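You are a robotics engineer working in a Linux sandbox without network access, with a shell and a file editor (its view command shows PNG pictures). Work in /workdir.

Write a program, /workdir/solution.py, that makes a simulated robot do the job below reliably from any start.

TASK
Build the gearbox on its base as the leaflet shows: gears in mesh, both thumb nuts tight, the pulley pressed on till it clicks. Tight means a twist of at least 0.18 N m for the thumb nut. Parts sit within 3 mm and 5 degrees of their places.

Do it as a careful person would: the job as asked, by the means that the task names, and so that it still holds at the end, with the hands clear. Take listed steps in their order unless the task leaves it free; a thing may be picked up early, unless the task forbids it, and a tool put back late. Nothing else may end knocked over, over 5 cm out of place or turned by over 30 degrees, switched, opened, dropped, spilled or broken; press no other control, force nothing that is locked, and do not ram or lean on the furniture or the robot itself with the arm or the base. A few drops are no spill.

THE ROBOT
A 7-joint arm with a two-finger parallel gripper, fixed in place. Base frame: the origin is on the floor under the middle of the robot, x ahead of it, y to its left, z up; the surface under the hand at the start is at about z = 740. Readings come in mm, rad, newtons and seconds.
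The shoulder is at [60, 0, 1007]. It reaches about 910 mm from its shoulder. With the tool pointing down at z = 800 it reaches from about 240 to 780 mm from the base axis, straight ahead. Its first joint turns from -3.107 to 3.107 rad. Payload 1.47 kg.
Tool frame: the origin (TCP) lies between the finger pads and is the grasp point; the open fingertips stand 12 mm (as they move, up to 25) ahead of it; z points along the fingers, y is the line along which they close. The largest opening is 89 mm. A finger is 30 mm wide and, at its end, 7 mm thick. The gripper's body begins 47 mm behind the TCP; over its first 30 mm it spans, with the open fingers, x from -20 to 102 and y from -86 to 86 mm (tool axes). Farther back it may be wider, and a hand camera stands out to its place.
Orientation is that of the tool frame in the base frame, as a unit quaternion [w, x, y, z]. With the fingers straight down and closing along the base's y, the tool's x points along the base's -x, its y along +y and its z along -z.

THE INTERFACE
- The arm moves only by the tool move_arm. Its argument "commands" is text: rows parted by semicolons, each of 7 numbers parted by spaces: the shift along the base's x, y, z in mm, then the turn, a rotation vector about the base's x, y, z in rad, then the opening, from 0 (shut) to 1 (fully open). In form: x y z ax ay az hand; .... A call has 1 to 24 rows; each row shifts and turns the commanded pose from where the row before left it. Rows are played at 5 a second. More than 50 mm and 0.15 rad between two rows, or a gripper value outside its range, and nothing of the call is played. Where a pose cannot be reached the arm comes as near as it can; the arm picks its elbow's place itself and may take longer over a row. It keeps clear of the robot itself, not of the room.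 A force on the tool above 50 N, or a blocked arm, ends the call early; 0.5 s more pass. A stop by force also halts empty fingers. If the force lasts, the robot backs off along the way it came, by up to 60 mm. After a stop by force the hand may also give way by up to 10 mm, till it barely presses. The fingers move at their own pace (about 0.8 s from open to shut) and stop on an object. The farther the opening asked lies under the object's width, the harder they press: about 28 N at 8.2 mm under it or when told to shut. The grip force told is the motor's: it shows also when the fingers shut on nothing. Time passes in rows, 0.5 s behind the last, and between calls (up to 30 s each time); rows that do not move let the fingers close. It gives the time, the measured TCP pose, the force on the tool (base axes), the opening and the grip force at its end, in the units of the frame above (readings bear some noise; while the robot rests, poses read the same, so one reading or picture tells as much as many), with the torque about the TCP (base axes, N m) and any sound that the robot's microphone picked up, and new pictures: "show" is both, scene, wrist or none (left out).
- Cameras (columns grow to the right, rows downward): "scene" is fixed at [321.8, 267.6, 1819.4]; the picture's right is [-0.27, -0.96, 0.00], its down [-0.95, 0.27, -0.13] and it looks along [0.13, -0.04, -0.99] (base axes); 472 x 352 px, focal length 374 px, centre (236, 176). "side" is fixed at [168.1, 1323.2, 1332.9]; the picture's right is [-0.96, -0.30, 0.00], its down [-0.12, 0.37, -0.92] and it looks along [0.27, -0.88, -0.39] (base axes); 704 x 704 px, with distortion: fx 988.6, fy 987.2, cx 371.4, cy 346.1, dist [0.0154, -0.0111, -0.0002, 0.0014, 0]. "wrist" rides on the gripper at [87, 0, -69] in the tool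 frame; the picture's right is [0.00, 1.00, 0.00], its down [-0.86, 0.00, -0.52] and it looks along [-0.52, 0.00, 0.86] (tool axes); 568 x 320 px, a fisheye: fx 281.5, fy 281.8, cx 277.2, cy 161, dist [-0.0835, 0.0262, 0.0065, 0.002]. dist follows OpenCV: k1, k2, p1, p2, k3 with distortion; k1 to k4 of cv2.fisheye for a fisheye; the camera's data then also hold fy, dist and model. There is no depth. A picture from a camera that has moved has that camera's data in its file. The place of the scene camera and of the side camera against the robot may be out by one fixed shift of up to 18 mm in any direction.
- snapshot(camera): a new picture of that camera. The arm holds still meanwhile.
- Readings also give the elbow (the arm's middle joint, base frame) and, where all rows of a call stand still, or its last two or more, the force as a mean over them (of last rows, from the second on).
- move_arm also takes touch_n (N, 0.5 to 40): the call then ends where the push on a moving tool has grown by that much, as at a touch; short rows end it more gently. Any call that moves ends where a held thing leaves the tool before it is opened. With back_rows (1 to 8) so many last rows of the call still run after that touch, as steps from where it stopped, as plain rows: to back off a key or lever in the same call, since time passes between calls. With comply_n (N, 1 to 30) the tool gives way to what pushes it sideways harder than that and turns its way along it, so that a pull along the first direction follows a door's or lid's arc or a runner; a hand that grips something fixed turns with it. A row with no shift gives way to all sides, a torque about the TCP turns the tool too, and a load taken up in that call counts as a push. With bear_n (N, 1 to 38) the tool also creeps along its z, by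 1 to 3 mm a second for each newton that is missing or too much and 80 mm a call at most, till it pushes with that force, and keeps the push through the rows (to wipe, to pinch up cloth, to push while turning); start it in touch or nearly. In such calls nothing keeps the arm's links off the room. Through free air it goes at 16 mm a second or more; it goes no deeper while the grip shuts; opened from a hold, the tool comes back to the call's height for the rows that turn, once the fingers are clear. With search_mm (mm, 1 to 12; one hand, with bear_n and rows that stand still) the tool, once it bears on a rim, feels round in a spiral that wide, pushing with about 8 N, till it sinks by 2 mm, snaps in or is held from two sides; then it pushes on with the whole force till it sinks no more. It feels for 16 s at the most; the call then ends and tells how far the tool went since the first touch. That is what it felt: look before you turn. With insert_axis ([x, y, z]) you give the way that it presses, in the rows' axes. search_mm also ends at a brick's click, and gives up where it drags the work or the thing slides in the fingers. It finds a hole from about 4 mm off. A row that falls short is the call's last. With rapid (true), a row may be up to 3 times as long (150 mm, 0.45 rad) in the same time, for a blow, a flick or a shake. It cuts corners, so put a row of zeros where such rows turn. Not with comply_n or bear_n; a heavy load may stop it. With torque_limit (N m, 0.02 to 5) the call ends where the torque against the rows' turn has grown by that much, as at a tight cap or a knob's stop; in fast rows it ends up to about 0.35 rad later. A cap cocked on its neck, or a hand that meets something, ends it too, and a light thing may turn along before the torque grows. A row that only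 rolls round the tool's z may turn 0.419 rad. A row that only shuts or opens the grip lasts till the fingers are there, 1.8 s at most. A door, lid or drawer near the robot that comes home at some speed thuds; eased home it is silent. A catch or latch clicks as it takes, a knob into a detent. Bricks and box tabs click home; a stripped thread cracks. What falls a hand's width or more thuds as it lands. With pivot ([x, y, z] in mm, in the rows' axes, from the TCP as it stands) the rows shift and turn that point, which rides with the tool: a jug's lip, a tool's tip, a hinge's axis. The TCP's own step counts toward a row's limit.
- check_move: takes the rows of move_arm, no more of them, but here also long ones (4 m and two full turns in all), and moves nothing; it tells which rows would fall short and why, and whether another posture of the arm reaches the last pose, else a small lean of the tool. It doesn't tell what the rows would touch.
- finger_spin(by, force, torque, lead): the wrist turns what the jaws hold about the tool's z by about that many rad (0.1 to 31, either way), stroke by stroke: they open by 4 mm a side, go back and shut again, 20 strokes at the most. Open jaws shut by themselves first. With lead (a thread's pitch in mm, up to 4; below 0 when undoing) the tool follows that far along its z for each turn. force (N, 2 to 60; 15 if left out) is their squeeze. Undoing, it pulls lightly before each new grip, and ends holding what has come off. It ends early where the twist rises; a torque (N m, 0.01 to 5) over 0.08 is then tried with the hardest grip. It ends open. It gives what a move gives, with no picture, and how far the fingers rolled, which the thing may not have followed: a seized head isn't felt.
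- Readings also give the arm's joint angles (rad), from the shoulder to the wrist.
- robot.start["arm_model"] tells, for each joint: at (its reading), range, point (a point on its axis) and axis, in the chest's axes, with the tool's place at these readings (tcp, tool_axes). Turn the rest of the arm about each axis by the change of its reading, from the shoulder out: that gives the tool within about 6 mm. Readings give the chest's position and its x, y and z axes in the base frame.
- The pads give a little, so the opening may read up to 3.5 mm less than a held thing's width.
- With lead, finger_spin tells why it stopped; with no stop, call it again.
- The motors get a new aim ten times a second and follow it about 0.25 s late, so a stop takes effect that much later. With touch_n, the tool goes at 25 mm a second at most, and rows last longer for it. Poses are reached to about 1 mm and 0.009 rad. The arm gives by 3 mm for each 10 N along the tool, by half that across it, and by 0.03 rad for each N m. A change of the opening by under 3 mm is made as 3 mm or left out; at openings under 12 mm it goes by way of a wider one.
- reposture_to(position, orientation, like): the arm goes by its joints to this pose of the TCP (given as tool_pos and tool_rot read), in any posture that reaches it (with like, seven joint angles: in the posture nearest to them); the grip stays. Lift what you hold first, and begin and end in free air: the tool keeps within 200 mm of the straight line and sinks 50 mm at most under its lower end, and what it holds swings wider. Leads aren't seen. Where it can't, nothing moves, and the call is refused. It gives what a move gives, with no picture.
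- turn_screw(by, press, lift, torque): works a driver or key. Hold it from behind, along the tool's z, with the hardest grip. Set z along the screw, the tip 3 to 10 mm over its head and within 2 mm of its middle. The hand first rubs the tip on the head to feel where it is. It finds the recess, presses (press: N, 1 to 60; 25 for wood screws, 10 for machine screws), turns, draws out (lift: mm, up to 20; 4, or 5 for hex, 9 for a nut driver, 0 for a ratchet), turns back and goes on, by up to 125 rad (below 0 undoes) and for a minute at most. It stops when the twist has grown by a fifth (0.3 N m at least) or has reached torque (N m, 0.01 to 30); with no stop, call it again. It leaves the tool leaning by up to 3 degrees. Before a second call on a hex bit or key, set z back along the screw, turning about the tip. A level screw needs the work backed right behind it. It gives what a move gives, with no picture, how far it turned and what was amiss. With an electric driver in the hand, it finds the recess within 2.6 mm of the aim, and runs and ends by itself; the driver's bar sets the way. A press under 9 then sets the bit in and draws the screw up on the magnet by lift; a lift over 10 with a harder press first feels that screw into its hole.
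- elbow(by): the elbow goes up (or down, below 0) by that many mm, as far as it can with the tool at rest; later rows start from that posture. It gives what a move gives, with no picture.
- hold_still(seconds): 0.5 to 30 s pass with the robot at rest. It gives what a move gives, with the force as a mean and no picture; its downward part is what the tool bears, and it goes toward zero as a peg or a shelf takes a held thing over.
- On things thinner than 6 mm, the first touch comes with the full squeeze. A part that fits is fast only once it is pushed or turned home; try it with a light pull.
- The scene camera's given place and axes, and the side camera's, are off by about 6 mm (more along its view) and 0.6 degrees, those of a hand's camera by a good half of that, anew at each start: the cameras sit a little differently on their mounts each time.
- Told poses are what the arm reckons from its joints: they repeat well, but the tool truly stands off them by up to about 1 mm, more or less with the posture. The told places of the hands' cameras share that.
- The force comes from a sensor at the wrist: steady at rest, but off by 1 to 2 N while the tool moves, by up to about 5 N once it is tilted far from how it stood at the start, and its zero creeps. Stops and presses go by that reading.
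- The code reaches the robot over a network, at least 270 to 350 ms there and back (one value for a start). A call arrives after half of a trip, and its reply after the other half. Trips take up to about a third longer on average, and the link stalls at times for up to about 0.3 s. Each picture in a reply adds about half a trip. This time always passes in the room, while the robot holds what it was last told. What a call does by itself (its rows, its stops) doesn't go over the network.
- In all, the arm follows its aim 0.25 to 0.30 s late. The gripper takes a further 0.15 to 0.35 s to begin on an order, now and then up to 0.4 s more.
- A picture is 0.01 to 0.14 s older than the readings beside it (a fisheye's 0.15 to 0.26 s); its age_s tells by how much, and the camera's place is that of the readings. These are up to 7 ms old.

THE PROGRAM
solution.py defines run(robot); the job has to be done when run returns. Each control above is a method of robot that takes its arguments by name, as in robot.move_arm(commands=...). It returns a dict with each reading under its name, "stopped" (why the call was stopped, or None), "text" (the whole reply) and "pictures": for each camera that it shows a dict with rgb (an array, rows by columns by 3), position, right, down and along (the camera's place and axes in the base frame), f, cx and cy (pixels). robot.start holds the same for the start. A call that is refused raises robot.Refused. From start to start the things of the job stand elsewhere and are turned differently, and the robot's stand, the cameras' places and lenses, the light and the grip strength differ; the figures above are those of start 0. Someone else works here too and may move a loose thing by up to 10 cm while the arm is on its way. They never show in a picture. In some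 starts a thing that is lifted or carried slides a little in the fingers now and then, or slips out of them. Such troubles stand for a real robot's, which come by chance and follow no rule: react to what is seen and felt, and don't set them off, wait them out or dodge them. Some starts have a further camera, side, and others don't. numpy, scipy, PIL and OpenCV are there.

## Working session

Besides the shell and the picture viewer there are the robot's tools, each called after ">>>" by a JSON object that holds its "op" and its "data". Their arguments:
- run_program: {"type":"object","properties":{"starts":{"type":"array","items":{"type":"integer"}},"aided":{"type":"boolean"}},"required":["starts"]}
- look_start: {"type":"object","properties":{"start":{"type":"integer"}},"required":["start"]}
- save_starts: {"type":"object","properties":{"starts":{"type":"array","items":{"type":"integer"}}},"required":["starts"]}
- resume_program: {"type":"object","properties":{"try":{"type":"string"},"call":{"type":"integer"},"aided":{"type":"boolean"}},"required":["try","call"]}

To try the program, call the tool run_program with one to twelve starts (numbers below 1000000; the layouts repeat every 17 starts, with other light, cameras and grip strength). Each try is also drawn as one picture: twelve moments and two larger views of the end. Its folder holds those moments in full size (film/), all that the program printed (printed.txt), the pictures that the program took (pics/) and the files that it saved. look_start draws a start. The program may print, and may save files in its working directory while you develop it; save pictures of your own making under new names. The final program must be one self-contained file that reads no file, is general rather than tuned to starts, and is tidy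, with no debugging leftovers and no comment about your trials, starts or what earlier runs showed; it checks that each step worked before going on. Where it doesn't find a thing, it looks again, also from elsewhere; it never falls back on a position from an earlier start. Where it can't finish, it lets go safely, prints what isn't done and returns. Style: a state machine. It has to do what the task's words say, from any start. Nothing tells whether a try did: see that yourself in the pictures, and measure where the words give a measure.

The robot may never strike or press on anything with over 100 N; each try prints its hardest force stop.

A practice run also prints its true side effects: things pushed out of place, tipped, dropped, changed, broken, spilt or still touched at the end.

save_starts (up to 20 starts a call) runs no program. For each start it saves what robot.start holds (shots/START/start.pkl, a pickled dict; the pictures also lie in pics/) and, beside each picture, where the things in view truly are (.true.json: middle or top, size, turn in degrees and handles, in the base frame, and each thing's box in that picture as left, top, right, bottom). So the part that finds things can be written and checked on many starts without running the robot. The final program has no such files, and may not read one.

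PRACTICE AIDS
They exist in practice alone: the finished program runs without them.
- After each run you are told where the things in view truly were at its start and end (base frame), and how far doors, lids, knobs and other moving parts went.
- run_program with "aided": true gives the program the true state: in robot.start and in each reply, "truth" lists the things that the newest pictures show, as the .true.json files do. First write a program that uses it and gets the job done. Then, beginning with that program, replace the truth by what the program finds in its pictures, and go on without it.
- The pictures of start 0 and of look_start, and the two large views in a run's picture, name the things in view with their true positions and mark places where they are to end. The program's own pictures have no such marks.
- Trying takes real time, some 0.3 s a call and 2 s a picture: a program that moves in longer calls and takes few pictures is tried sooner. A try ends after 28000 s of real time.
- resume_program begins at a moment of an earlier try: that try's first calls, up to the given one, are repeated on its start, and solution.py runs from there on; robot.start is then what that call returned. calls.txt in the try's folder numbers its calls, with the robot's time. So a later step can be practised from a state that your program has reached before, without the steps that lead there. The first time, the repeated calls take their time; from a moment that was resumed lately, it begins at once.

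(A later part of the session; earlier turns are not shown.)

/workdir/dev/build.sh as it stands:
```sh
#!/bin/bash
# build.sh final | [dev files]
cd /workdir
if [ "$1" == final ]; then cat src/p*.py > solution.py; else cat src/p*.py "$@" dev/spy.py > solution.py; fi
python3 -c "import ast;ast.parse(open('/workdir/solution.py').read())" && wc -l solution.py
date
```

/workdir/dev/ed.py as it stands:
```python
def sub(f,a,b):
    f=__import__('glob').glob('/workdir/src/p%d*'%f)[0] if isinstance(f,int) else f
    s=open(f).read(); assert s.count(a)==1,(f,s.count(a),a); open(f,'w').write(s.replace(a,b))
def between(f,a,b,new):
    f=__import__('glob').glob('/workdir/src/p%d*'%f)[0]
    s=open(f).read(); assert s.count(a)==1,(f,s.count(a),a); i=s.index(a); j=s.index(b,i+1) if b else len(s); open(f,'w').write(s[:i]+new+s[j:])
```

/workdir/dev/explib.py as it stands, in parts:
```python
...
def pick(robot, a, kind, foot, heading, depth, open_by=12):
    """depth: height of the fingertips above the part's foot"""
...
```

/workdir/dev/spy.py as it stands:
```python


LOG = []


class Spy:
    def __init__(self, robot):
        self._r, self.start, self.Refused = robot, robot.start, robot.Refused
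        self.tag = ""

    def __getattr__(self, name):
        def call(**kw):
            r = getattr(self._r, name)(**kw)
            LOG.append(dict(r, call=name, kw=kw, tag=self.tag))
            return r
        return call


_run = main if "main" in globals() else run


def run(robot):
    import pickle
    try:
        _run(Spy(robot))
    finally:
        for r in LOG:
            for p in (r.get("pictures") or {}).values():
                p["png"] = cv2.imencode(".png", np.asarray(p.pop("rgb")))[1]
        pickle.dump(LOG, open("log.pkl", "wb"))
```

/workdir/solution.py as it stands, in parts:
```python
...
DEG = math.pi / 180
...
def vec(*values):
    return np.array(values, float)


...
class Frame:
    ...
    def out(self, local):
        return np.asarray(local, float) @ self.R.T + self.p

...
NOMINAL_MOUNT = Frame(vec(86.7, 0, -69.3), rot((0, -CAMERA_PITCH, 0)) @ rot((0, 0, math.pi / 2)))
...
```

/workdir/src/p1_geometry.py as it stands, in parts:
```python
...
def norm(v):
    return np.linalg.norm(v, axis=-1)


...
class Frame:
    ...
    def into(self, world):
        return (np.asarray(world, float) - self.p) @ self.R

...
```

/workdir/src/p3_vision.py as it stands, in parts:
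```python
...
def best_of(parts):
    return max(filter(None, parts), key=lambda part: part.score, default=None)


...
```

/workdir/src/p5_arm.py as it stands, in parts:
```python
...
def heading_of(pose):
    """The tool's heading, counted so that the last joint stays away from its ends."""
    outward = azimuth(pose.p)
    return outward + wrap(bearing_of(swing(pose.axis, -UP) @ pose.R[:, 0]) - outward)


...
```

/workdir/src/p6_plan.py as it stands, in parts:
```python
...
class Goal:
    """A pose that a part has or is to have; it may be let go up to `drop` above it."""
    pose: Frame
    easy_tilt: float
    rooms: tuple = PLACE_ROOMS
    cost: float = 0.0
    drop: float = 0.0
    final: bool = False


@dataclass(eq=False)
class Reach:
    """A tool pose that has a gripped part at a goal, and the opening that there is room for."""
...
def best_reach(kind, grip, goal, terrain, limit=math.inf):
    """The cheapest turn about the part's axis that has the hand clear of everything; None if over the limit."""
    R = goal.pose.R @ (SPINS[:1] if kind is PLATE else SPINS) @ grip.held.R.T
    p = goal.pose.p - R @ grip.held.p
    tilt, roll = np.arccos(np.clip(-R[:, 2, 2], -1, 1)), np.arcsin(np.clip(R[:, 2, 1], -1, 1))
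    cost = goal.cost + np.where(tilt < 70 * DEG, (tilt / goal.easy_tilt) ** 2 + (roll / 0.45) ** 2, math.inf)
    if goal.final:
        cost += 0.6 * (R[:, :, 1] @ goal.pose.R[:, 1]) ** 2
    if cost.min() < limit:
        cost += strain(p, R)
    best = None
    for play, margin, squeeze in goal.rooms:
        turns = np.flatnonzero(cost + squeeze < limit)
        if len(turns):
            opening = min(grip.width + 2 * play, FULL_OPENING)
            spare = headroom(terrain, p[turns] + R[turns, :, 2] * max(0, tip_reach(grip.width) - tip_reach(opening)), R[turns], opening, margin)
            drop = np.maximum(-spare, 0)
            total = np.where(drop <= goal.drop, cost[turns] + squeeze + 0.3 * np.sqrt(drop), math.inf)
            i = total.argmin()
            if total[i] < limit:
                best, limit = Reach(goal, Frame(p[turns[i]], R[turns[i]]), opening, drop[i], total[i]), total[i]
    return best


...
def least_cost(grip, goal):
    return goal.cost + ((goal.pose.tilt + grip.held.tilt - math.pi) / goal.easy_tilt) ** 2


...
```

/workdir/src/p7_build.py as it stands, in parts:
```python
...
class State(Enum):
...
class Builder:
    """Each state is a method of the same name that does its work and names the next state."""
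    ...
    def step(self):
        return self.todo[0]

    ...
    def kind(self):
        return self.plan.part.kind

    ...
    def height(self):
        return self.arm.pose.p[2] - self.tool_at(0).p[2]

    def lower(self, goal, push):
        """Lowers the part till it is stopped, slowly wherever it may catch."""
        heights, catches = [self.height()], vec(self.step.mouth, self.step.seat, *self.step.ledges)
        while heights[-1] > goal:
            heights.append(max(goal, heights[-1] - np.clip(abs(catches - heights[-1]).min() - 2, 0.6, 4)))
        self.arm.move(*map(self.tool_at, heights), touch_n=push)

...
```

```bash
cd /workdir/dev; python3 - <<'EOF'
from ed import *
sub(6,"(tilt / goal.easy_tilt) ** 2 + (roll / 0.45) ** 2, math.inf)","goal.tilt_cost(tilt) + (roll / 0.45) ** 2, math.inf) + 0.02 * (1 - R[:, 1, 0])")
sub(6,"((goal.pose.tilt + grip.held.tilt - math.pi) / goal.easy_tilt) ** 2","goal.tilt_cost(abs(goal.pose.tilt + grip.held.tilt - math.pi))")
sub(6,"    final: bool = False\n","    final: bool = False\n\n    def tilt_cost(self, tilt):\n        return tilt / self.easy_tilt * (0.4 + 0.8 * tilt / self.easy_tilt)\n")
sub(6,"0.3 * np.sqrt(drop), math.inf)","0.2 * np.sqrt(np.maximum(1.5 - spare, 0)), math.inf)")
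EOF
cat > trace.py <<'EOF'


import time as _time
np.set_printoptions(precision=1, suppress=True, linewidth=250)
_out = open("trace.txt", "w", buffering=1)


def _truth(b, kind, near):
    T = [t for t in b.arm.reply.get("truth") or [] if t["name"] == kind.name]
    t = min(T, key=lambda t: norm(vec(*t["centre"]) - near)) if T else None
    return f" |true {vec(*t['centre']) - near} T{t['tilt']}" if t and norm(vec(*t["centre"]) - near) < 40 else ""


def _detail(b, name, before):
    a = b.arm
    if name == "calibrate" and b.bench:
        return f"base {b.bench.base.p} mount {a.mount.p - NOMINAL_MOUNT.p} J{vec(*a.reply['joint angles'])}"
    if name in ("survey", "search"):
        miss = [s.kind for s in b.todo]
        for p in b.bench.loose:
            miss.remove(p.kind)
        return f"missing {[k.name for k in miss]} " + " ".join(f"{p.kind.name[:9]}:{p.score:.2f}" + (f"T{p.pose.tilt / DEG:.0f}" if p.pose.tilt > .03 else "") for p in b.bench.loose if p.score < .55 or p.pose.tilt > .03)
    if name in ("choose", "measure") and b.plan:
        p = b.plan
        s = f"{p.part.kind.name} {p.part.centre - b.bench.base.p} T{p.part.pose.tilt / DEG:.0f} s{p.part.score:.2f}"
        if name == "choose":
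            return s + f" J3 {a.reply['joint angles'][2]:.1f}"
        return s + f" c{p.cost:.1f} w{p.grip.width} sl{180 - p.grip.held.tilt / DEG:.0f} h{heading_of(p.pick.tool) / DEG:.0f} t{180 - p.pick.tool.tilt / DEG:.0f} o{p.pick.opening} {p.place.goal.final}" + _truth(b, p.part.kind, p.part.centre)
    if name == "approach":
        return f"shift {b.plan.pick.tool.p - before['pick']} " + " ".join(f"{p.score:.2f}/T{p.pose.tilt / DEG:.0f}/z{p.pose.p[2]:.1f}" for p in FITS[-2:])
    if name == "grasp":
        return f"opening {a.opening} F{a.force}"
    if name == "align" and b.grip:
        h, m = before["held"], b.kind.middle
        return (f"dheld {b.grip.held.out(m) - h.out(m)} dbase {b.bench.base.p - before['base']} turn {b.turn / DEG:.1f} "
                + " ".join(f"{a.pose.into(p.centre) - h.out(m)}{math.asin(np.cross(h.axis, p.pose.axis @ a.pose.R)[1]) / DEG:.0f}/{p.score:.2f}" for p in FITS[:2])
                + _truth(b, b.kind, (a.pose @ b.grip.held).out(m)))
    if name in ("insert", "jiggle") and b.grip:
        return f"h {b.height():.1f}/{b.step.seat + b.place.drop:.1f} F{a.force - b.tare} off{b.offset} turn {b.turn / DEG:.1f} stops {sum(bool(r['stopped']) for r in LOG[before['n']:])}"
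    if name == "verify":
        p = best_of(FITS)
        return f"z {b.bench.base.into(p.pose.p)[2] - b.step.seat:.1f} s{p.score:.2f} views {sum(bool(r['pictures']) for r in LOG[before['n']:])}" + _truth(b, b.step.kind, b.bench.base.out((0, b.step.y, b.step.seat + b.step.kind.middle[2])))
    if name == "tighten":
        return " ".join(str(r["torque"][2]) for r in LOG[before["n"]:][-16:])
    if name == "press":
        return " ".join(f"{r['kw'].get('bear_n')}:{r['tool_pos'][2]}:{r.get('heard')}" for r in LOG[before["n"]:])
    return ""


FITS = []
_fit_part = fit_part


def fit_part(*a, **k):
    FITS.append(_fit_part(*a, **k))
    return FITS[-1]


def _wrap(name):
    f = getattr(Builder, name)

    def g(b):
        b.robot.tag = f"{len(STEPS) - len(b.todo)} {name}"
        FITS.clear()
        before = dict(n=len(LOG), pick=b.plan and b.plan.pick.tool.p, held=b.grip and b.grip.held, base=b.bench and b.bench.base.p)
        head, t = f"{b.arm.reply['time']:5.0f} #{len(LOG):<4} {b.robot.tag:12}", _time.process_time()
        SNAP.append(dict(n=len(LOG), name=name, step=len(STEPS) - len(b.todo), mount=(b.arm.mount.p, b.arm.mount.R), wood=b.wood,
                         base=b.bench and (b.bench.base.p, b.bench.base.R), held=b.grip and (b.grip.held.p, b.grip.held.R),
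                         part=b.plan and (b.kind.name, b.plan.part.pose.p, b.plan.part.pose.R),
                         loose=b.bench and [(p.kind.name, p.pose.p, p.pose.R) for p in b.bench.loose]))
        try:
            r = f(b)
        except Exception as e:
            print(head, "EXC", repr(e), b.arm.reply["stopped"], b.arm.force, b.arm.opening, file=_out)
            raise
        odd = {str(x.get("heard")) for x in LOG[before["n"]:] if x.get("heard")} | {x["stopped"][:90] for x in LOG[before["n"]:] if x.get("stopped") and "as was asked" not in x["stopped"] and "twist" not in x["stopped"]}
        t = _time.process_time() - t
        print(head, "->" + r.name[:6], _detail(b, name, before), odd or "", f"cpu{t:.0f}" if t > 3 else "", file=_out)
        return r
    setattr(Builder, name, g)


SNAP = []
for _s in State:
    if _s is not State.END:
        _wrap(_s.name.lower())


def main(robot):
    import pickle
    try:
        Builder(robot).run()
    finally:
        pickle.dump(SNAP, open("snap.pkl", "wb"))
EOF
export OMP_NUM_THREADS=1 OPENBLAS_NUM_THREADS=1; python3 plan0.py | cut -c1-130; ./build.sh dev/trace.py; df -h /workdir | tail -1
```

```text
== 17 14s
  pinion sh T0 c2.5 g0.4 w8 held[-19.37   0.    75.08] sl20 pick h40 t20 o18.0 place True h90 o16.0 d0.0
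  long stan T86 c8.1 g1.8 w14 held[10.92  0.   42.48] sl45 pick h91 t41 o24.0 place True h-90 o22.0 d0.8
  thumb nut T0 c2.6 g1.2 w28.2 held[-8.74  0.   30.88] sl20 pick h80 t20 o38.2 place True h90 o36.2 d0.0
== 18 8s
  NONE long standoff
  flange be T0 c2.4 g1.2 w28 held[-1.74  0.   30.22] sl10 pick h60 t10 o38.0 place True h90 o36.0 d3.4
  thumb nut T52 c5.0 g1.8 w28.2 held[ 0.    0.   32.26] sl30 pick h83 t23 o38.2 place True h80 o36.2 d0.0
== 19 5s
  flange be T0 c4.1 g1.5 w28 held[-9.42  0.   29.77] sl20 pick h40 t20 o38.0 place True h90 o36.0 d3.8
== 3 6s
  wide spac T0 c2.6 g2.0 w18 held[12.56  0.   29.46] sl10 pick h90 t10 o28.0 place True h90 o26.0 d0.0
  flange be T37 c4.7 g1.3 w28 held[-10.    0.   28.8] sl30 pick h73 t12 o38.0 place True h90 o36.0 d5.8
  thumb nut T60 c8.8 g1.5 w28.2 held[-17.93   0.    25.86] sl60 pick h78 t16 o38.2 place True h100 o36.2 d0.0
  pulley T0 c4.9 g1.6 w32 held[-14.75   0.    29.65] sl30 pick h80 t30 o42.0 place True h90 o40.0 d0.0
== 5 9s
  long stan T88 c7.2 g1.2 w14 held[-18.02   0.    10.04] sl135 pick h84 t47 o24.0 place True h-90 o22.0 d0.0
  thumb nut T50 c3.4 g0.9 w28.2 held[-4.    0.   28.79] sl30 pick h92 t20 o38.2 place True h90 o36.2 d0.0
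  thumb nut T53 c7.0 g1.4 w28.2 held[-14.49   0.    28.85] sl45 pick h72 t25 o38.2 place True h80 o36.2 d0.0
== 7 4s
  output ge T0 c2.6 g1.2 w22 held[-7.18  0.   40.3 ] sl20 pick h-10 t20 o32.0 place True h80 o30.0 d0.0
== 8 14s
  wide spac T0 c2.4 g1.2 w18 held[-1.56  0.   29.46] sl10 pick h-40 t10 o28.0 place True h90 o26.0 d0.0
  NONE narrow spacer
  flange be T19 c2.5 g1.0 w28 held[ 3.42  0.   28.27] sl20 pick h19 t1 o38.0 place True h90 o36.0 d7.3
  flange be T59 c6.6 g1.9 w28 held[ 1.07  0.   28.94] sl45 pick h90 t14 o38.0 place True h90 o36.0 d13.9
  thumb nut T48 c3.3 g1.2 w28.2 held[-6.    0.   30.76] sl30 pick h90 t18 o38.2 place True h-80 o36.2 d0.0
  pulley T31 c4.3 g2.0 w32 held[-17.     0.    29.05] sl30 pick h73 t11 o42.0 place True h80 o40.0 d0.0
== 9 8s
  flange be T17 c2.7 g1.9 w28 held[-12.39   0.    29.75] sl10 pick h90 t7 o38.0 place True h90 o36.0 d2.0
== 10 10s
  wide spac T89 c11.0 g2.4 w18 held[13.6  0.  20.6] sl120 pick h-90 t31 o28.0 place True h90 o26.0 d15.1
  flange be T38 c4.2 g1.5 w28 held[-5.    0.   30.53] sl30 pick h90 t8 o38.0 place True h80 o36.0 d6.8
  flange be T61 c4.7 g1.1 w28 held[-4.   0.  28.8] sl30 pick h-90 t31 o38.0 place True h70 o36.0 d8.8
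== 11 5s
  pinion sh T93 c10.4 g1.2 w28 held[-13.86   0.    31.37] sl60 pick h182 t34 o38.0 place True h-80 o36.0 d7.2
  thumb nut T46 c3.0 g1.2 w28.2 held[-4.1   0.   31.64] sl20 pick h91 t26 o38.2 place True h80 o36.2 d0.0
== 12 6s
  flange be T60 c5.0 g1.4 w28 held[ 1.    0.   29.03] sl30 pick h-91 t30 o38.0 place True h80 o36.0 d11.1
== 33 9s
  wide spac T89 c12.8 g1.3 w18 held[-15.    0.   22.1] sl90 pick h0 t1 o28.0 place False h90 o26.0 d0.0
1857 solution.py
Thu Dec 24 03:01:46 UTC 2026
/dev/vda        252G  2.0G   80G   3% /
```

>>> {"op": "run_program", "data": {"starts": [7,0,11], "aided": true}}

```text
start 7: the program ran to its end; ended at 2324 s after 880 calls; force stops 0; side effects: none; picture: runs/015_start7/film.png
truly, at the start (base frame, mm): flange bearing middle [518.0, 348.0, 746.0], turned -72.0 degrees; flange bearing middle [586.0, 346.0, 746.0], turned -94.0 degrees; flange bearing middle [546.0, 227.0, 757.0], turned -116.0 degrees; flange bearing middle [634.0, 344.0, 746.0], turned 59.0 degrees; flange bearing middle [602.0, 225.0, 757.0], turned -19.0 degrees; flange bearing middle [515.0, 292.0, 757.0], turned -126.0 degrees; pinion shaft middle [701.0, 121.0, 790.0], turned 75.0 degrees; plain shaft middle [692.0, 220.0, 787.0], turned -90.0 degrees; hex shaft middle [692.0, 160.0, 794.0], turned -90.0 degrees; double gear middle [506.0, -226.0, 763.0], turned -68.0 degrees; wide spacer middle [587.0, -417.0, 746.0], turned -157.0 degrees; output gear middle [704.0, -416.0, 752.0], turned -65.0 degrees; narrow spacer middle [671.0, -309.0, 757.0], turned 20.0 degrees; long standoff middle [703.0, -215.0, 775.0], turned -173.0 degrees; long standoff middle [692.0, -256.0, 775.0], turned -90.0 degrees; bearing plate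 middle [620.0, -280.0, 764.0], turned -90.0 degrees
truly, at the end (base frame, mm): flange bearing middle [634.0, 9.0, 764.0], turned -72.0 degrees; flange bearing middle [634.0, -30.0, 817.0], turned -114.0 degrees; flange bearing middle [634.0, -68.0, 764.0], turned -117.0 degrees; flange bearing middle [634.0, -68.0, 817.0], turned 57.0 degrees; flange bearing middle [634.0, 9.0, 817.0], turned -21.0 degrees; flange bearing middle [634.0, -30.0, 764.0], turned -127.0 degrees; pinion shaft middle [634.0, 9.0, 797.0], turned 77.0 degrees; plain shaft middle [634.0, -30.0, 793.0], turned -92.0 degrees; hex shaft middle [634.0, -68.0, 800.0], turned -80.0 degrees; double gear middle [634.0, -30.0, 784.0], turned -55.0 degrees; wide spacer middle [634.0, -68.0, 778.0], turned -140.0 degrees; output gear middle [634.0, -68.0, 796.0], turned 44.0 degrees; narrow spacer middle [634.0, -30.0, 802.0], turned 115.0 degrees; long standoff middle [633.0, -110.0, 786.0], turned -93.0 degrees; long standoff middle [635.0, 50.0, 786.0], turned -91.0 degrees; bearing plate middle [634.0, -30.0, 813.0], turned -91.0 degrees
The gearbox is built.

start 0: the program ran to its end; ended at 934 s after 332 calls; force stops 0; side effects: none; picture: runs/015_start0/film.png
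truly, at the start (base frame, mm): flange bearing middle [472.0, 514.0, 757.0], turned -117.0 degrees; flange bearing middle [589.0, 372.0, 757.0], turned 156.0 degrees; flange bearing middle [590.0, 325.0, 757.0], turned 95.0 degrees; flange bearing middle [518.0, 420.0, 757.0], turned -90.0 degrees; flange bearing middle [460.0, 360.0, 757.0], turned -90.0 degrees; flange bearing middle [523.0, 548.0, 746.0], turned 2.0 degrees; pinion shaft middle [630.0, 550.0, 779.0], turned 170.0 degrees; plain shaft middle [642.0, 420.0, 787.0], turned -90.0 degrees; hex shaft middle [642.0, 360.0, 794.0], turned -90.0 degrees; double gear middle [459.0, 29.0, 761.0], turned -127.0 degrees; wide spacer middle [463.0, -211.0, 746.0], turned -157.0 degrees; output gear middle [708.0, -188.0, 752.0], turned 51.0 degrees; narrow spacer middle [477.0, -113.0, 757.0], turned 69.0 degrees; long standoff middle [521.0, 48.0, 747.0], turned -180.0 degrees; long standoff middle [642.0, -56.0, 775.0], turned -90.0 degrees; bearing plate middle [570.0, -80.0, 764.0], turned -90.0 degrees
truly, at the end (base frame, mm): flange bearing middle [472.0, 514.0, 757.0], turned -117.0 degrees; flange bearing middle [589.0, 372.0, 757.0], turned 156.0 degrees; flange bearing middle [585.0, 209.0, 764.0], turned 124.0 degrees; flange bearing middle [585.0, 132.0, 764.0], turned -89.0 degrees; flange bearing middle [585.0, 170.0, 764.0], turned -91.0 degrees; flange bearing middle [523.0, 548.0, 746.0], turned 2.0 degrees; pinion shaft middle [585.0, 209.0, 797.0], turned -142.0 degrees; plain shaft middle [585.0, 171.0, 793.0], turned -60.0 degrees; hex shaft middle [585.0, 132.0, 800.0], turned -88.0 degrees; double gear middle [585.0, 171.0, 784.0], turned -119.0 degrees; wide spacer middle [585.0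, 133.0, 778.0], turned -147.0 degrees; output gear middle [585.0, 132.0, 796.0], turned 32.0 degrees; narrow spacer middle [585.0, 171.0, 802.0], turned 76.0 degrees; long standoff middle [521.0, 48.0, 747.0], turned -180.0 degrees; long standoff middle [584.0, 250.0, 786.0], turned -90.0 degrees; bearing plate middle [570.0, -80.0, 764.0], turned -90.0 degrees
Not done: long standoff, bearing plate, flange bearing, flange bearing, flange bearing, thumb nut, thumb nut, pulley

start 11: the program ran to its end; ended at 3552 s after 1734 calls; force stops 0; side effects: none; picture: runs/015_start11/film.png
truly, at the start (base frame, mm): flange bearing middle [564.0, 402.0, 746.0], turned 171.0 degrees; flange bearing middle [470.0, 196.0, 757.0], turned 117.0 degrees; flange bearing middle [552.0, 330.0, 757.0], turned 47.0 degrees; flange bearing middle [632.0, 400.0, 746.0], turned 78.0 degrees; flange bearing middle [560.0, 279.0, 757.0], turned 3.0 degrees; flange bearing middle [509.0, 259.0, 757.0], turned -91.0 degrees; pinion shaft middle [576.0, 322.0, 767.0], turned -69.0 degrees; plain shaft middle [642.0, 270.0, 787.0], turned -90.0 degrees; hex shaft middle [642.0, 210.0, 794.0], turned -90.0 degrees; double gear middle [434.0, -251.0, 763.0], turned -30.0 degrees; wide spacer middle [674.0, -334.0, 746.0], turned 51.0 degrees; output gear middle [444.0, -347.0, 758.0], turned 98.0 degrees; narrow spacer middle [621.0, -252.0, 757.0], turned -91.0 degrees; long standoff middle [623.0, -156.0, 775.0], turned -91.0 degrees; long standoff middle [622.0, -204.0, 775.0], turned -91.0 degrees; bearing plate middle [550.0, -226.0, 764.0], turned -91.0 degrees
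truly, at the end (base frame, mm): flange bearing middle [585.0, -18.0, 764.0], turned 173.0 degrees; flange bearing middle [584.0, 58.0, 817.0], turned 117.0 degrees; flange bearing middle [584.0, 20.0, 817.0], turned 47.0 degrees; flange bearing middle [585.0, -18.0, 817.0], turned 80.0 degrees; flange bearing middle [584.0, 20.0, 764.0], turned 4.0 degrees; flange bearing middle [584.0, 59.0, 764.0], turned -91.0 degrees; pinion shaft middle [584.0, 58.0, 797.0], turned 74.0 degrees; plain shaft middle [584.0, 20.0, 793.0], turned -91.0 degrees; hex shaft middle [585.0, -18.0, 800.0], turned -91.0 degrees; double gear middle [584.0, 20.0, 784.0], turned -15.0 degrees; wide spacer middle [584.0, -18.0, 778.0], turned 62.0 degrees; output gear middle [585.0, -18.0, 796.0], turned -94.0 degrees; narrow spacer middle [585.0, 20.0, 802.0], turned -92.0 degrees; long standoff middle [584.0, 100.0, 786.0], turned 67.0 degrees; long standoff middle [585.0, -60.0, 786.0], turned 50.0 degrees; bearing plate middle [584.0, 20.0, 813.0], turned -90.0 degrees
Not done: thumb nut, thumb nut, pulley
```

```bash
cd /workdir; grep -v -E "choose|carry|release|advance" runs/015_start7/trace.txt | cut -c1-210 | head -150
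```

```text
    0 #0    0 calibrate  ->SURVEY base [634.6 -29.7 762. ] mount [-2.4 -0.5  4.3] J[ 0.3  0.5 -0.4  1.7  0.2  1.   1.4]  
   52 #16   0 survey     ->CHOOSE missing [] output ge:0.51 double ge:0.49 long stan:0.53 long stan:0.51  cpu41
  103 #34   0 measure    ->APPROA flange bearing [-117.1  377.3  -15.5] T0 s0.79 c1.5 w28 sl0 h90 t0 o38.0 True |true [ 0.5  0.4 -0.5] T0  
  144 #37   0 approach   ->GRASP shift [-0.2 -0.1  0. ] 0.80/T1/z740.4 0.79/T0/z740.0  
  149 #39   0 grasp      ->CARRY opening 28.0 F[-0.4 -0.1 -0.2]  
  160 #43   0 align      ->INSERT dheld [ 0.4 -0.3  0. ] dbase [-0.8 -0.1  0. ] turn 0.0 [ 0.4 -0.4 -0. ]0/0.62 [ 0.6 -0.3 -0.1]1/0.63 |true [0.  0.  0.2] T0  
  160 #43   0 insert     ->RELEAS h -4.8/-5.0 F[0.5 0.  0.3] off[0. 0. 0.] turn 0.0 stops 0  
  171 #48   0 verify     ->ADVANC z -0.1 s0.87 views 1 |true [0.8 0.3 0.5] T0  
  172 #49   1 measure    ->APPROA flange bearing [-119.2  321.6   -4.5] T0 s0.82 c1.5 w28 sl0 h90 t0 o38.0 True |true [ 0.4  0.2 -0.5] T0  
  179 #51   1 approach   ->GRASP shift [ 0.1 -0.2  0. ] 0.83/T0/z751.4 0.81/T0/z751.0  
  184 #53   1 grasp      ->CARRY opening 27.6 F[-0.1  0.   0.1]  
  195 #57   1 align      ->INSERT dheld [ 0.1 -0.3  0. ] dbase [ 0.6 -0.3  0. ] turn 0.0 [ 0.1 -0.4 -0. ]-0/0.80 [-0.4 -0.4  0.4]-1/0.81 |true [0.4 0.2 0.4] T0  
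  195 #57   1 insert     ->RELEAS h -5.1/-5.0 F[-0.2  0.   1.4] off[0. 0. 0.] turn 0.0 stops 0  
  206 #62   1 verify     ->ADVANC z 0.6 s0.91 views 1 |true [0.6 0.  0.5] T0  
  208 #63   2 measure    ->APPROA flange bearing [-88.6 256.7  -4.5] T0 s0.85 c1.5 w28 sl0 h90 t0 o38.0 True |true [ 0.3  0.4 -0.5] T0  
  215 #65   2 approach   ->GRASP shift [-0.4  0.3 -1.3] 0.81/T1/z749.7 0.69/T0/z751.0  
  220 #67   2 grasp      ->CARRY opening 28.0 F[-0.3  0.2  0.1]  
  231 #71   2 align      ->INSERT dheld [-0.7 -0.3 -0.9] dbase [0.2 0.4 0. ] turn 0.0 [-1.5 -0.3 -0. ]-0/0.73 [-0.8 -0.3 -0.9]-1/0.78 |true [0.6 0.4 0.5] T1  
  231 #71   2 insert     ->RELEAS h -4.6/-5.0 F[ 0.5 -2.7  0.6] off[-0.  -0.1  0. ] turn 0.0 stops 1  
  244 #77   2 verify     ->ADVANC z -0.0 s0.84 views 1 |true [0.8 0.1 0.5] T0  
  245 #78   3 measure    ->APPROA pinion shaft [ 66.1 150.5  28. ] T0 s0.82 c0.4 w8 sl0 h90 t0 o18.0 True |true [0.3 0.2 0. ] T0  
  252 #80   3 approach   ->GRASP shift [-0.3 -0.1  0. ] 0.74/T0/z751.9 0.73/T0/z751.0  
  257 #82   3 grasp      ->CARRY opening 8.0 F[-0.4  0.3 -0.3]  
  267 #86   3 align      ->INSERT dheld [-3.5 -0.2  2.9] dbase [-0.7 -0.3  0. ] turn 0.0 [-1.3 -0.2 -0. ]-0/0.61 [-3.5 -0.2  2.9]1/0.79 |true [0.8 4.3 2.9] T0  
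  267 #86   3 insert     ->JIGGLE h 5.0/-4.0 F[-0.4  0.   1.2] off[-0.   0.1  0. ] turn 0.0 stops 5  
  280 #92   3 jiggle     ->INSERT h 8.0/-4.0 F[ 0.2  0.  -0.1] off[-0.  -1.2  0. ] turn 0.0 stops 0  
  281 #93   3 insert     ->RELEAS h -3.2/-4.0 F[ 0.6 -2.3  2. ] off[-0.  -1.3  0. ] turn 0.0 stops 2  
  295 #100  3 verify     ->ADVANC z 12.1 s0.60 views 2 |true [ 0.7  0.5 -0. ] T0  
  299 #102  4 measure    ->APPROA plain shaft [ 57.7 250.2  24. ] T0 s0.64 c0.4 w8 sl0 h90 t0 o18.0 True |true [ 0.5 -0.2  1. ] T0  
  307 #104  4 approach   ->GRASP shift [ 0.1 -0.1  0. ] 0.61/T0/z752.1 0.58/T0/z751.0  
  312 #106  4 grasp      ->CARRY opening 8.0 F[-0.5  0.1 -0.1]  
  324 #110  4 align      ->INSERT dheld [-1.3 -0.3 -2. ] dbase [0.6 0.3 0. ] turn 0.0 [-1.4 -0.3 -0. ]-0/0.17 [-1.3 -0.3 -2. ]-3/0.29 |true [ 0.4  1.3 -0.7] T0  
  324 #110  4 insert     ->JIGGLE h 8.7/-4.0 F[ 0.2 -0.1  0.6] off[0. 0. 0.] turn 0.0 stops 1  
  328 #112  4 jiggle     ->INSERT h 11.8/-4.0 F[-0.2 -0.1 -0.1] off[-0.  -1.2  0. ] turn 0.0 stops 0  
  329 #113  4 insert     ->JIGGLE h 8.3/-4.0 F[ 0.1 -0.4  0.4] off[-0.  -1.2  0. ] turn 0.0 stops 1  
  332 #115  4 jiggle     ->INSERT h 11.5/-4.0 F[ 0.3 -0.2 -0.1] off[0.  1.2 0. ] turn 0.0 stops 0  
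  333 #116  4 insert     ->JIGGLE h 8.7/-4.0 F[ 0.1 -0.2  0.8] off[0.  1.2 0. ] turn 0.0 stops 1  
  337 #118  4 jiggle     ->INSERT h 11.7/-4.0 F[ 0.  -0.6 -0.3] off[-1.  -0.6  0. ] turn 0.0 stops 0  
  338 #119  4 insert     ->JIGGLE h 8.6/-4.0 F[ 0.  -0.3  0.6] off[-1.  -0.6  0. ] turn 0.0 stops 1  
  341 #121  4 jiggle     ->INSERT h 11.7/-4.0 F[ 0.1 -0.2 -0.1] off[ 1.  -0.6  0. ] turn 0.0 stops 0  
  342 #122  4 insert     ->JIGGLE h 8.5/-4.0 F[0.3 0.  0.4] off[ 1.  -0.6  0. ] turn 0.0 stops 1  
  346 #124  4 jiggle     ->INSERT h 11.7/-4.0 F[ 0.2 -0.2 -0.1] off[-1.   0.6  0. ] turn 0.0 stops 0  
  347 #125  4 insert     ->JIGGLE h 8.8/-4.0 F[ 0.1 -0.1  0.5] off[-1.   0.6  0. ] turn 0.0 stops 1  
  350 #127  4 jiggle     ->INSERT h 11.6/-4.0 F[-0.1 -0.4 -0.3] off[1.  0.6 0. ] turn 0.0 stops 0  
  351 #128  4 insert     ->JIGGLE h 8.6/-4.0 F[ 0.1 -0.2  0.7] off[1.  0.6 0. ] turn 0.0 stops 1  
  355 #130  4 jiggle     ->INSERT h 11.7/-4.0 F[-0.1 -0.5 -0.3] off[-0.  -2.4  0. ] turn 0.0 stops 0  
  356 #131  4 insert     ->RELEAS h -3.1/-4.0 F[ 0.2 -0.4  0.7] off[-0.  -2.4  0. ] turn 0.0 stops 1  
  368 #136  4 verify     ->ADVANC z 0.6 s0.76 views 1 |true [ 0.6 -0.3 -0. ] T0  
  369 #137  5 measure    ->APPROA hex shaft [ 56.9 189.7  31. ] T0 s0.67 c0.4 w8 sl0 h90 t0 o18.0 True |true [ 0.7 -0.   1. ] T0  
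  376 #139  5 approach   ->GRASP shift [ 0.1 -0.1  0. ] 0.71/T0/z752.0 0.68/T0/z751.0  
  381 #141  5 grasp      ->CARRY opening 8.0 F[-0.1 -0.1  0.2]  
  392 #145  5 align      ->INSERT dheld [-0.2 -0.3  0. ] dbase [ 0.1 -0.2  0. ] turn 0.0 [-0.2 -0.3 -0. ]0/0.59 [ 0.6 -0.3 -1.4]0/0.71 |true [0.5 0.7 1.4] T1  
  392 #145  5 insert     ->RELEAS h -3.9/-4.0 F[ 0.5 -2.   0.7] off[0. 0. 0.] turn 0.0 stops 0  
  404 #150  5 verify     ->ADVANC z 0.1 s0.54 views 1 |true [ 0.9  0.4 -0. ] T0  
  405 #151  6 measure    ->APPROA wide spacer [ -47.3 -386.5  -16. ] T0 s0.69 c1.1 w18 sl0 h70 t0 o28.0 True |true [-0.2 -0.5  0. ] T0  
  413 #153  6 approach   ->GRASP shift [-0.2 -0.   2.1] 0.68/T1/z742.1 0.57/T0/z740.0  
  419 #155  6 grasp      ->CARRY opening 18.1 F[-0.2  0.3  0.7]  
  430 #159  6 align      ->INSERT dheld [ 0.  -0.5 -0. ] dbase [ 0.1 -0.2  0. ] turn 0.0 [ 0.  -0.5 -0. ]0/0.10 [ 0.  -0.6 -0.1]8/0.12 |true [ 0.9  0.3 -2.3] T3  
  430 #159  6 insert     ->JIGGLE h 12.1/10.0 F[-1.1  0.6  7. ] off[-0.8  0.1  0. ] turn 0.0 stops 2  
  442 #165  6 jiggle     ->INSERT h 12.4/10.0 F[1.3 0.7 0.8] off[-0.  -1.2  0. ] turn 0.0 stops 0  
  442 #166  6 insert     ->JIGGLE h 12.2/10.0 F[0.5 1.4 2.9] off[-0.1 -0.3  0. ] turn 0.0 stops 3  
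  455 #172  6 jiggle     ->INSERT h 14.8/10.0 F[-0.2  0.2 -0.4] off[0.  1.2 0. ] turn 0.0 stops 0  
  456 #173  6 insert     ->JIGGLE h 12.1/10.0 F[-1.5 -0.2  4.3] off[-0.8  1.   0. ] turn 0.0 stops 2  
  467 #179  6 jiggle     ->INSERT h 15.1/10.0 F[-0.1 -0.1 -0.5] off[-1.1 -0.6  0. ] turn 0.0 stops 0  
  468 #180  6 insert     ->JIGGLE h 12.1/10.0 F[0.4 0.3 3.2] off[-0.7 -0.   0. ] turn 0.0 stops 1  
  479 #186  6 jiggle     ->INSERT h 12.2/10.0 F[ 0.7 -0.1  1. ] off[ 1.  -0.6  0. ] turn 0.0 stops 0  
  480 #187  6 insert     ->JIGGLE h 12.1/10.0 F[-2.   0.1  4. ] off[ 0.1 -0.5  0. ] turn 0.0 stops 3  
  492 #193  6 jiggle     ->INSERT h 15.2/10.0 F[-0.5 -0.1 -0.5] off[-1.   0.6  0. ] turn 0.0 stops 0  
  493 #194  6 insert     ->JIGGLE h 11.6/10.0 F[-0.5 -0.1  2.8] off[-0.8  0.4  0. ] turn 0.0 stops 3  
  504 #200  6 jiggle     ->INSERT h 13.8/10.0 F[ 0.2 -0.2  0. ] off[1.1 0.6 0. ] turn 0.0 stops 0  
  505 #201  6 insert     ->JIGGLE h 11.7/10.0 F[-1.9 -0.1  3.9] off[-0.   0.2  0. ] turn 0.0 stops 2  
  516 #207  6 jiggle     ->INSERT h 14.8/10.0 F[-0.3 -0.2 -0.6] off[-0.  -2.4  0. ] turn 0.0 stops 0  
  517 #208  6 insert     ->JIGGLE h 11.7/10.0 F[-0.2  2.9  2.5] off[-0.7  0.2  0. ] turn 0.0 stops 1  
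  527 #214  6 jiggle     ->INSERT h 14.5/10.0 F[ 0.2  1.1 -1.1] off[0.  2.4 0. ] turn 0.0 stops 0  
  528 #215  6 insert     ->JIGGLE h 11.8/10.0 F[-1.6 -1.4  4. ] off[-0.9  0.6  0. ] turn 0.0 stops 1  
  539 #221  6 jiggle     ->INSERT h 14.2/10.0 F[-0.1 -0.8 -0.2] off[-1.1 -1.8  0. ] turn 0.0 stops 0  
  540 #222  6 insert     ->JIGGLE h 11.8/10.0 F[-1.6  3.4  6.5] off[-0.8  0.1  0. ] turn 0.0 stops 1  
  551 #228  6 jiggle     ->INSERT h 13.5/10.0 F[1.3 1.9 0.9] off[ 1.  -1.8  0. ] turn 0.0 stops 0  
  552 #229  6 insert     ->JIGGLE h 11.8/10.0 F[-2.1  0.9  3.7] off[-0.3 -0.6  0. ] turn 0.0 stops 2  
  562 #235  6 jiggle     ->INSERT h 15.0/10.0 F[-0.3  0.  -0.2] off[-1.   1.8  0. ] turn 0.0 stops 0  
  564 #236  6 insert     ->JIGGLE h 11.7/10.0 F[-1.7 -1.2  6.3] off[-1.3  0.6  0. ] turn 0.0 stops 1  
  574 #242  6 jiggle     ->INSERT h 13.2/10.0 F[ 2.2 -1.   1.1] off[1.1 1.8 0. ] turn 0.0 stops 0  
  576 #243  6 insert     ->JIGGLE h 11.7/10.0 F[-2.4 -1.4  3.9] off[-0.9  0.6  0. ] turn 0.0 stops 2  
  586 #249  6 jiggle     ->INSERT h 14.7/10.0 F[-0.4 -0.8 -0.5] off[-1.1 -3.   0. ] turn 0.0 stops 0  
  587 #250  6 insert     ->JIGGLE h 11.8/10.0 F[0.  3.8 2.9] off[-0.5 -0.2  0. ] turn 0.0 stops 1  
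  598 #256  6 jiggle     ->INSERT h 14.7/10.0 F[ 0.4  1.  -0.4] off[ 1. -3.  0.] turn 0.0 stops 0  
  599 #257  6 insert     ->JIGGLE h 12.5/10.0 F[-1.8  3.9  4.5] off[-0.5 -0.7  0. ] turn 0.0 stops 3  
  610 #263  6 jiggle     ->INSERT h 14.9/10.0 F[ 0.2  0.7 -0.6] off[-1.  3.  0.] turn 0.0 stops 0  
  611 #264  6 insert     ->JIGGLE h 11.5/10.0 F[-0.9 -2.4  6. ] off[-1.   0.8  0. ] turn 0.0 stops 0  
  621 #270  6 jiggle     ->INSERT h 12.9/10.0 F[ 1.8 -1.8  0.9] off[1.1 3.  0. ] turn 0.0 stops 0  
  622 #271  6 insert     ->JIGGLE h 11.5/10.0 F[-2.1 -0.9  3.7] off[0.4 1.9 0. ] turn 0.0 stops 3  
  632 #277  6 jiggle     ->INSERT h 14.5/10.0 F[-0.5 -0.8 -0.5] off[-0.  -3.6  0. ] turn 0.0 stops 0  
  633 #278  6 insert     ->JIGGLE h 12.4/10.0 F[-1.8  1.8  6.1] off[-0.7 -2.5  0. ] turn 0.0 stops 3  
  644 #284  6 jiggle     ->INSERT h 14.6/10.0 F[-0.4  0.1 -0.5] off[0.  3.6 0. ] turn 0.0 stops 0  
  646 #285  6 insert     ->JIGGLE h 12.1/10.0 F[-1.8 -3.3  2.9] off[-1.1  1.3  0. ] turn 0.0 stops 1  
  656 #291  6 jiggle     ->INSERT h 15.5/10.0 F[ 0.2 -1.9 -1.1] off[-2.1  0.   0. ] turn 0.0 stops 0  
  657 #292  6 insert     ->JIGGLE h 12.1/10.0 F[ 1.6 -0.3  3.5] off[-0.6 -0.3  0. ] turn 0.0 stops 1  
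  669 #298  6 jiggle     ->INSERT h 14.2/10.0 F[ 1.1 -0.4 -1.1] off[ 2.1 -0.   0. ] turn 0.0 stops 0  
  670 #299  6 insert     ->JIGGLE h 12.0/10.0 F[-2.5 -0.4  3.6] off[ 0.4 -0.4  0. ] turn 0.0 stops 3  
  681 #305  6 jiggle     ->INSERT h 15.0/10.0 F[-0.7 -0.5 -0.4] off[-2.1 -1.2  0. ] turn 0.0 stops 0  
  682 #306  6 insert     ->JIGGLE h 12.0/10.0 F[0.9 0.5 5.1] off[-1.1 -0.6  0. ] turn 0.0 stops 1  
  693 #312  6 jiggle     ->INSERT h 13.7/10.0 F[ 1.1 -0.2 -0.2] off[ 2.1 -1.2  0. ] turn 0.0 stops 0  
  694 #313  6 insert     ->JIGGLE h 12.2/10.0 F[-4.3  1.2  4.8] off[-0.5 -0.8  0. ] turn 0.0 stops 3  
  704 #319  6 jiggle     ->INSERT h 14.3/10.0 F[-0.5 -0.3 -0.6] off[-2.1  1.2  0. ] turn 0.0 stops 0  
  705 #320  6 insert     ->JIGGLE h 11.9/10.0 F[ 0.4 -1.3  4.9] off[-1.1 -0.2  0. ] turn 0.0 stops 1  
  717 #326  6 jiggle     ->INSERT h 13.7/10.0 F[ 0.7 -1.  -0.8] off[2.1 1.2 0. ] turn 0.0 stops 0  
  718 #327  6 insert     ->JIGGLE h 12.0/10.0 F[-2.8 -1.6  3. ] off[-0.4  0.2  0. ] turn 0.0 stops 2  
  728 #333  6 jiggle     ->INSERT h 15.0/10.0 F[-0.9 -0.8 -0.5] off[-2.1 -2.4  0. ] turn 0.0 stops 0  
  729 #334  6 insert     ->JIGGLE h 12.1/10.0 F[0.6 2.  3. ] off[-1.  -1.2  0. ] turn 0.0 stops 1  
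  741 #340  6 jiggle     ->INSERT h 14.7/10.0 F[ 0.7 -0.1 -0.7] off[ 2.1 -2.4  0. ] turn 0.0 stops 0  
  742 #341  6 insert     ->JIGGLE h 12.2/10.0 F[-6.   3.1  6.3] off[ 0.1 -0.8  0. ] turn 0.0 stops 4  
  754 #347  6 jiggle     ->INSERT h 14.2/10.0 F[-0.4  0.5 -0.5] off[-2.1  2.4  0. ] turn 0.0 stops 0  
  755 #348  6 insert     ->JIGGLE h 11.3/10.0 F[ 1.1 -1.8  5. ] off[-0.9  0.5  0. ] turn 0.0 stops 0  
  765 #354  6 jiggle     ->INSERT h 12.8/10.0 F[ 2.1 -1.8  0.9] off[2.1 2.4 0. ] turn 0.0 stops 0  
  766 #355  6 insert     ->JIGGLE h 11.5/10.0 F[-6.3 -1.5  5.6] off[-1.1  0.4  0. ] turn 0.0 stops 3  
  775 #361  6 jiggle     ->INSERT h 14.3/10.0 F[-1.  -0.7 -0.6] off[-1.1 -4.2  0. ] turn 0.0 stops 0  
  776 #362  6 insert     ->JIGGLE h 11.9/10.0 F[1.3 3.8 2.2] off[-0.6 -1.9  0. ] turn 0.0 stops 2  
  786 #368  6 jiggle     ->INSERT h 14.7/10.0 F[ 0.3  1.6 -1.3] off[ 1.  -4.2  0. ] turn 0.0 stops 0  
  787 #369  6 insert     ->JIGGLE h 12.6/10.0 F[-4.5  3.3  7.6] off[-0.3 -2.6  0. ] turn 0.0 stops 4  
  798 #375  6 jiggle     ->INSERT h 15.0/10.0 F[ 0.3  0.4 -0.2] off[-1.   4.2  0. ] turn 0.0 stops 0  
  799 #376  6 insert     ->JIGGLE h 11.7/10.0 F[ 1.6 -4.1  1.7] off[-0.3  1.4  0. ] turn 0.0 stops 2  
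  810 #382  6 jiggle     ->INSERT h 14.1/10.0 F[ 1.2 -2.3 -1.1] off[1.1 4.2 0. ] turn 0.0 stops 0  
  812 #383  6 insert     ->JIGGLE h 11.6/10.0 F[-2.6 -3.7  3.5] off[-0.5  1.2  0. ] turn 0.0 stops 2  
  822 #389  6 jiggle     ->INSERT h 14.3/10.0 F[-0.4 -1.2 -1. ] off[-0.  -4.8  0. ] turn 0.0 stops 0  
  823 #390  6 insert     ->JIGGLE h 11.5/10.0 F[-1.1  3.7  2.5] off[-0.6 -3.4  0. ] turn 0.0 stops 3  
  834 #396  6 jiggle     ->INSERT h 14.4/10.0 F[ 0.1  1.9 -0.9] off[0.  4.8 0. ] turn 0.0 stops 0  
  835 #397  6 insert     ->JIGGLE h 11.5/10.0 F[-1.2 -2.7  2.9] off[-0.4  2.5  0. ] turn 0.0 stops 2  
  846 #403  6 jiggle     ->INSERT h 14.0/10.0 F[-0.1 -0.9 -0.9] off[-2.1 -3.6  0. ] turn 0.0 stops 0  
  847 #404  6 insert     ->JIGGLE h 11.9/10.0 F[2.  3.4 2.3] off[-0.9 -1.4  0. ] turn 0.0 stops 2  
  858 #410  6 jiggle     ->INSERT h 14.4/10.0 F[ 1.7  1.8 -0.6] off[ 2.1 -3.6  0. ] turn 0.0 stops 0  
  860 #411  6 insert     ->JIGGLE h 12.7/10.0 F[-6.9  3.3  8.7] off[-0.  -2.1  0. ] turn 0.0 stops 4  
  870 #417  6 jiggle     ->RECOVE h 12.7/10.0 F[-6.9  3.3  8.7] off[-0.  -2.1  0. ] turn 0.0 stops 0  
  870 #417  6 recover    ->SET_DO   
  873 #418  6 set_down   ->CHOOSE   
  883 #422  6 measure    ->APPROA wide spacer [-117.6   68.2  -16. ] T0 s0.75 c1.5 w18 sl0 h90 t0 o28.0 True |true [-0. -0.  0.] T0  
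  888 #424  6 approach   ->GRASP shift [-0.3  0.1  0. ] 0.73/T0/z739.7 0.72/T0/z740.0  
  893 #426  6 grasp      ->CARRY opening 18.1 F[ 0.3 -0.2  0. ]  
  903 #430  6 align      ->INSERT dheld [-0.4 -0.1 -0. ] dbase [0.1 0.2 0. ] turn 0.0 [-0.4 -0.2 -0. ]-0/0.16 [ 5.9 -0.3 -7. ]4/0.14 |true [ 0.6 -0.1  0.1] T1  
  903 #430  6 insert     ->RELEAS h 10.2/10.0 F[-0.3 -0.4  0.3] off[0. 0. 0.] turn 0.0 stops 0  
  912 #435  6 verify     ->ADVANC z -2.3 s0.49 views 2 |true [ 0.7  1.4 -0. ] T0  
  921 #439  7 measure    ->APPROA double gear [-129.1 -196.     1. ] T0 s0.65 c0.7 w28 sl0 h80 t0 o38.0 True |true [ 0.4 -0.   0. ] T0  
  928 #441  7 approach   ->GRASP shift [-0. -0.  0.] 0.64/T0/z751.1 0.63/T0/z751.0  
  934 #443  7 grasp      ->CARRY opening 27.6 F[-0.2 -0.2 -0.5]  
  944 #447  7 align      ->INSERT dheld [-0.3 -0.4 -0. ] dbase [-0.4  0.2  0. ] turn 1.1 [-0.3 -0.5 -0. ]-0/0.49 [-0.3 -0.5 -0. ]-0/0.49 |true [0.7 0.5 0.3] T0  
  944 #447  7 insert     ->RELEAS h 9.6/10.0 F[-0.5  0.2  0. ] off[0. 0. 0.] turn 1.1 stops 0  
  960 #453  7 verify     ->ADVANC z -0.0 s0.47 views 1 |true [ 0.7  0.7 -0. ] T0  
  961 #454  8 measure    ->APPROA narrow spacer [  36.2 -279.    -5. ] T0 s0.73 c1.0 w14 sl0 h0 t0 o24.0 True |true [ 0.5 -0.3  0. ] T0  
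  969 #456  8 approach   ->GRASP shift [0.2 0.2 0. ] 0.70/T2/z750.3 0.69/T0/z751.0  
  974 #458  8 grasp      ->CARRY opening 14.0 F[-0.1  0.   0.1]  
  985 #462  8 align      ->INSERT dheld [-2.5 -0.4  2.7] dbase [ 0.1 -0.3  0. ] turn 0.0 [ 0.2 -0.3 -0. ]0/0.35 [-2.5 -0.4  2.7]-3/0.51 |true [0.4 3.  2. ] T1  
```

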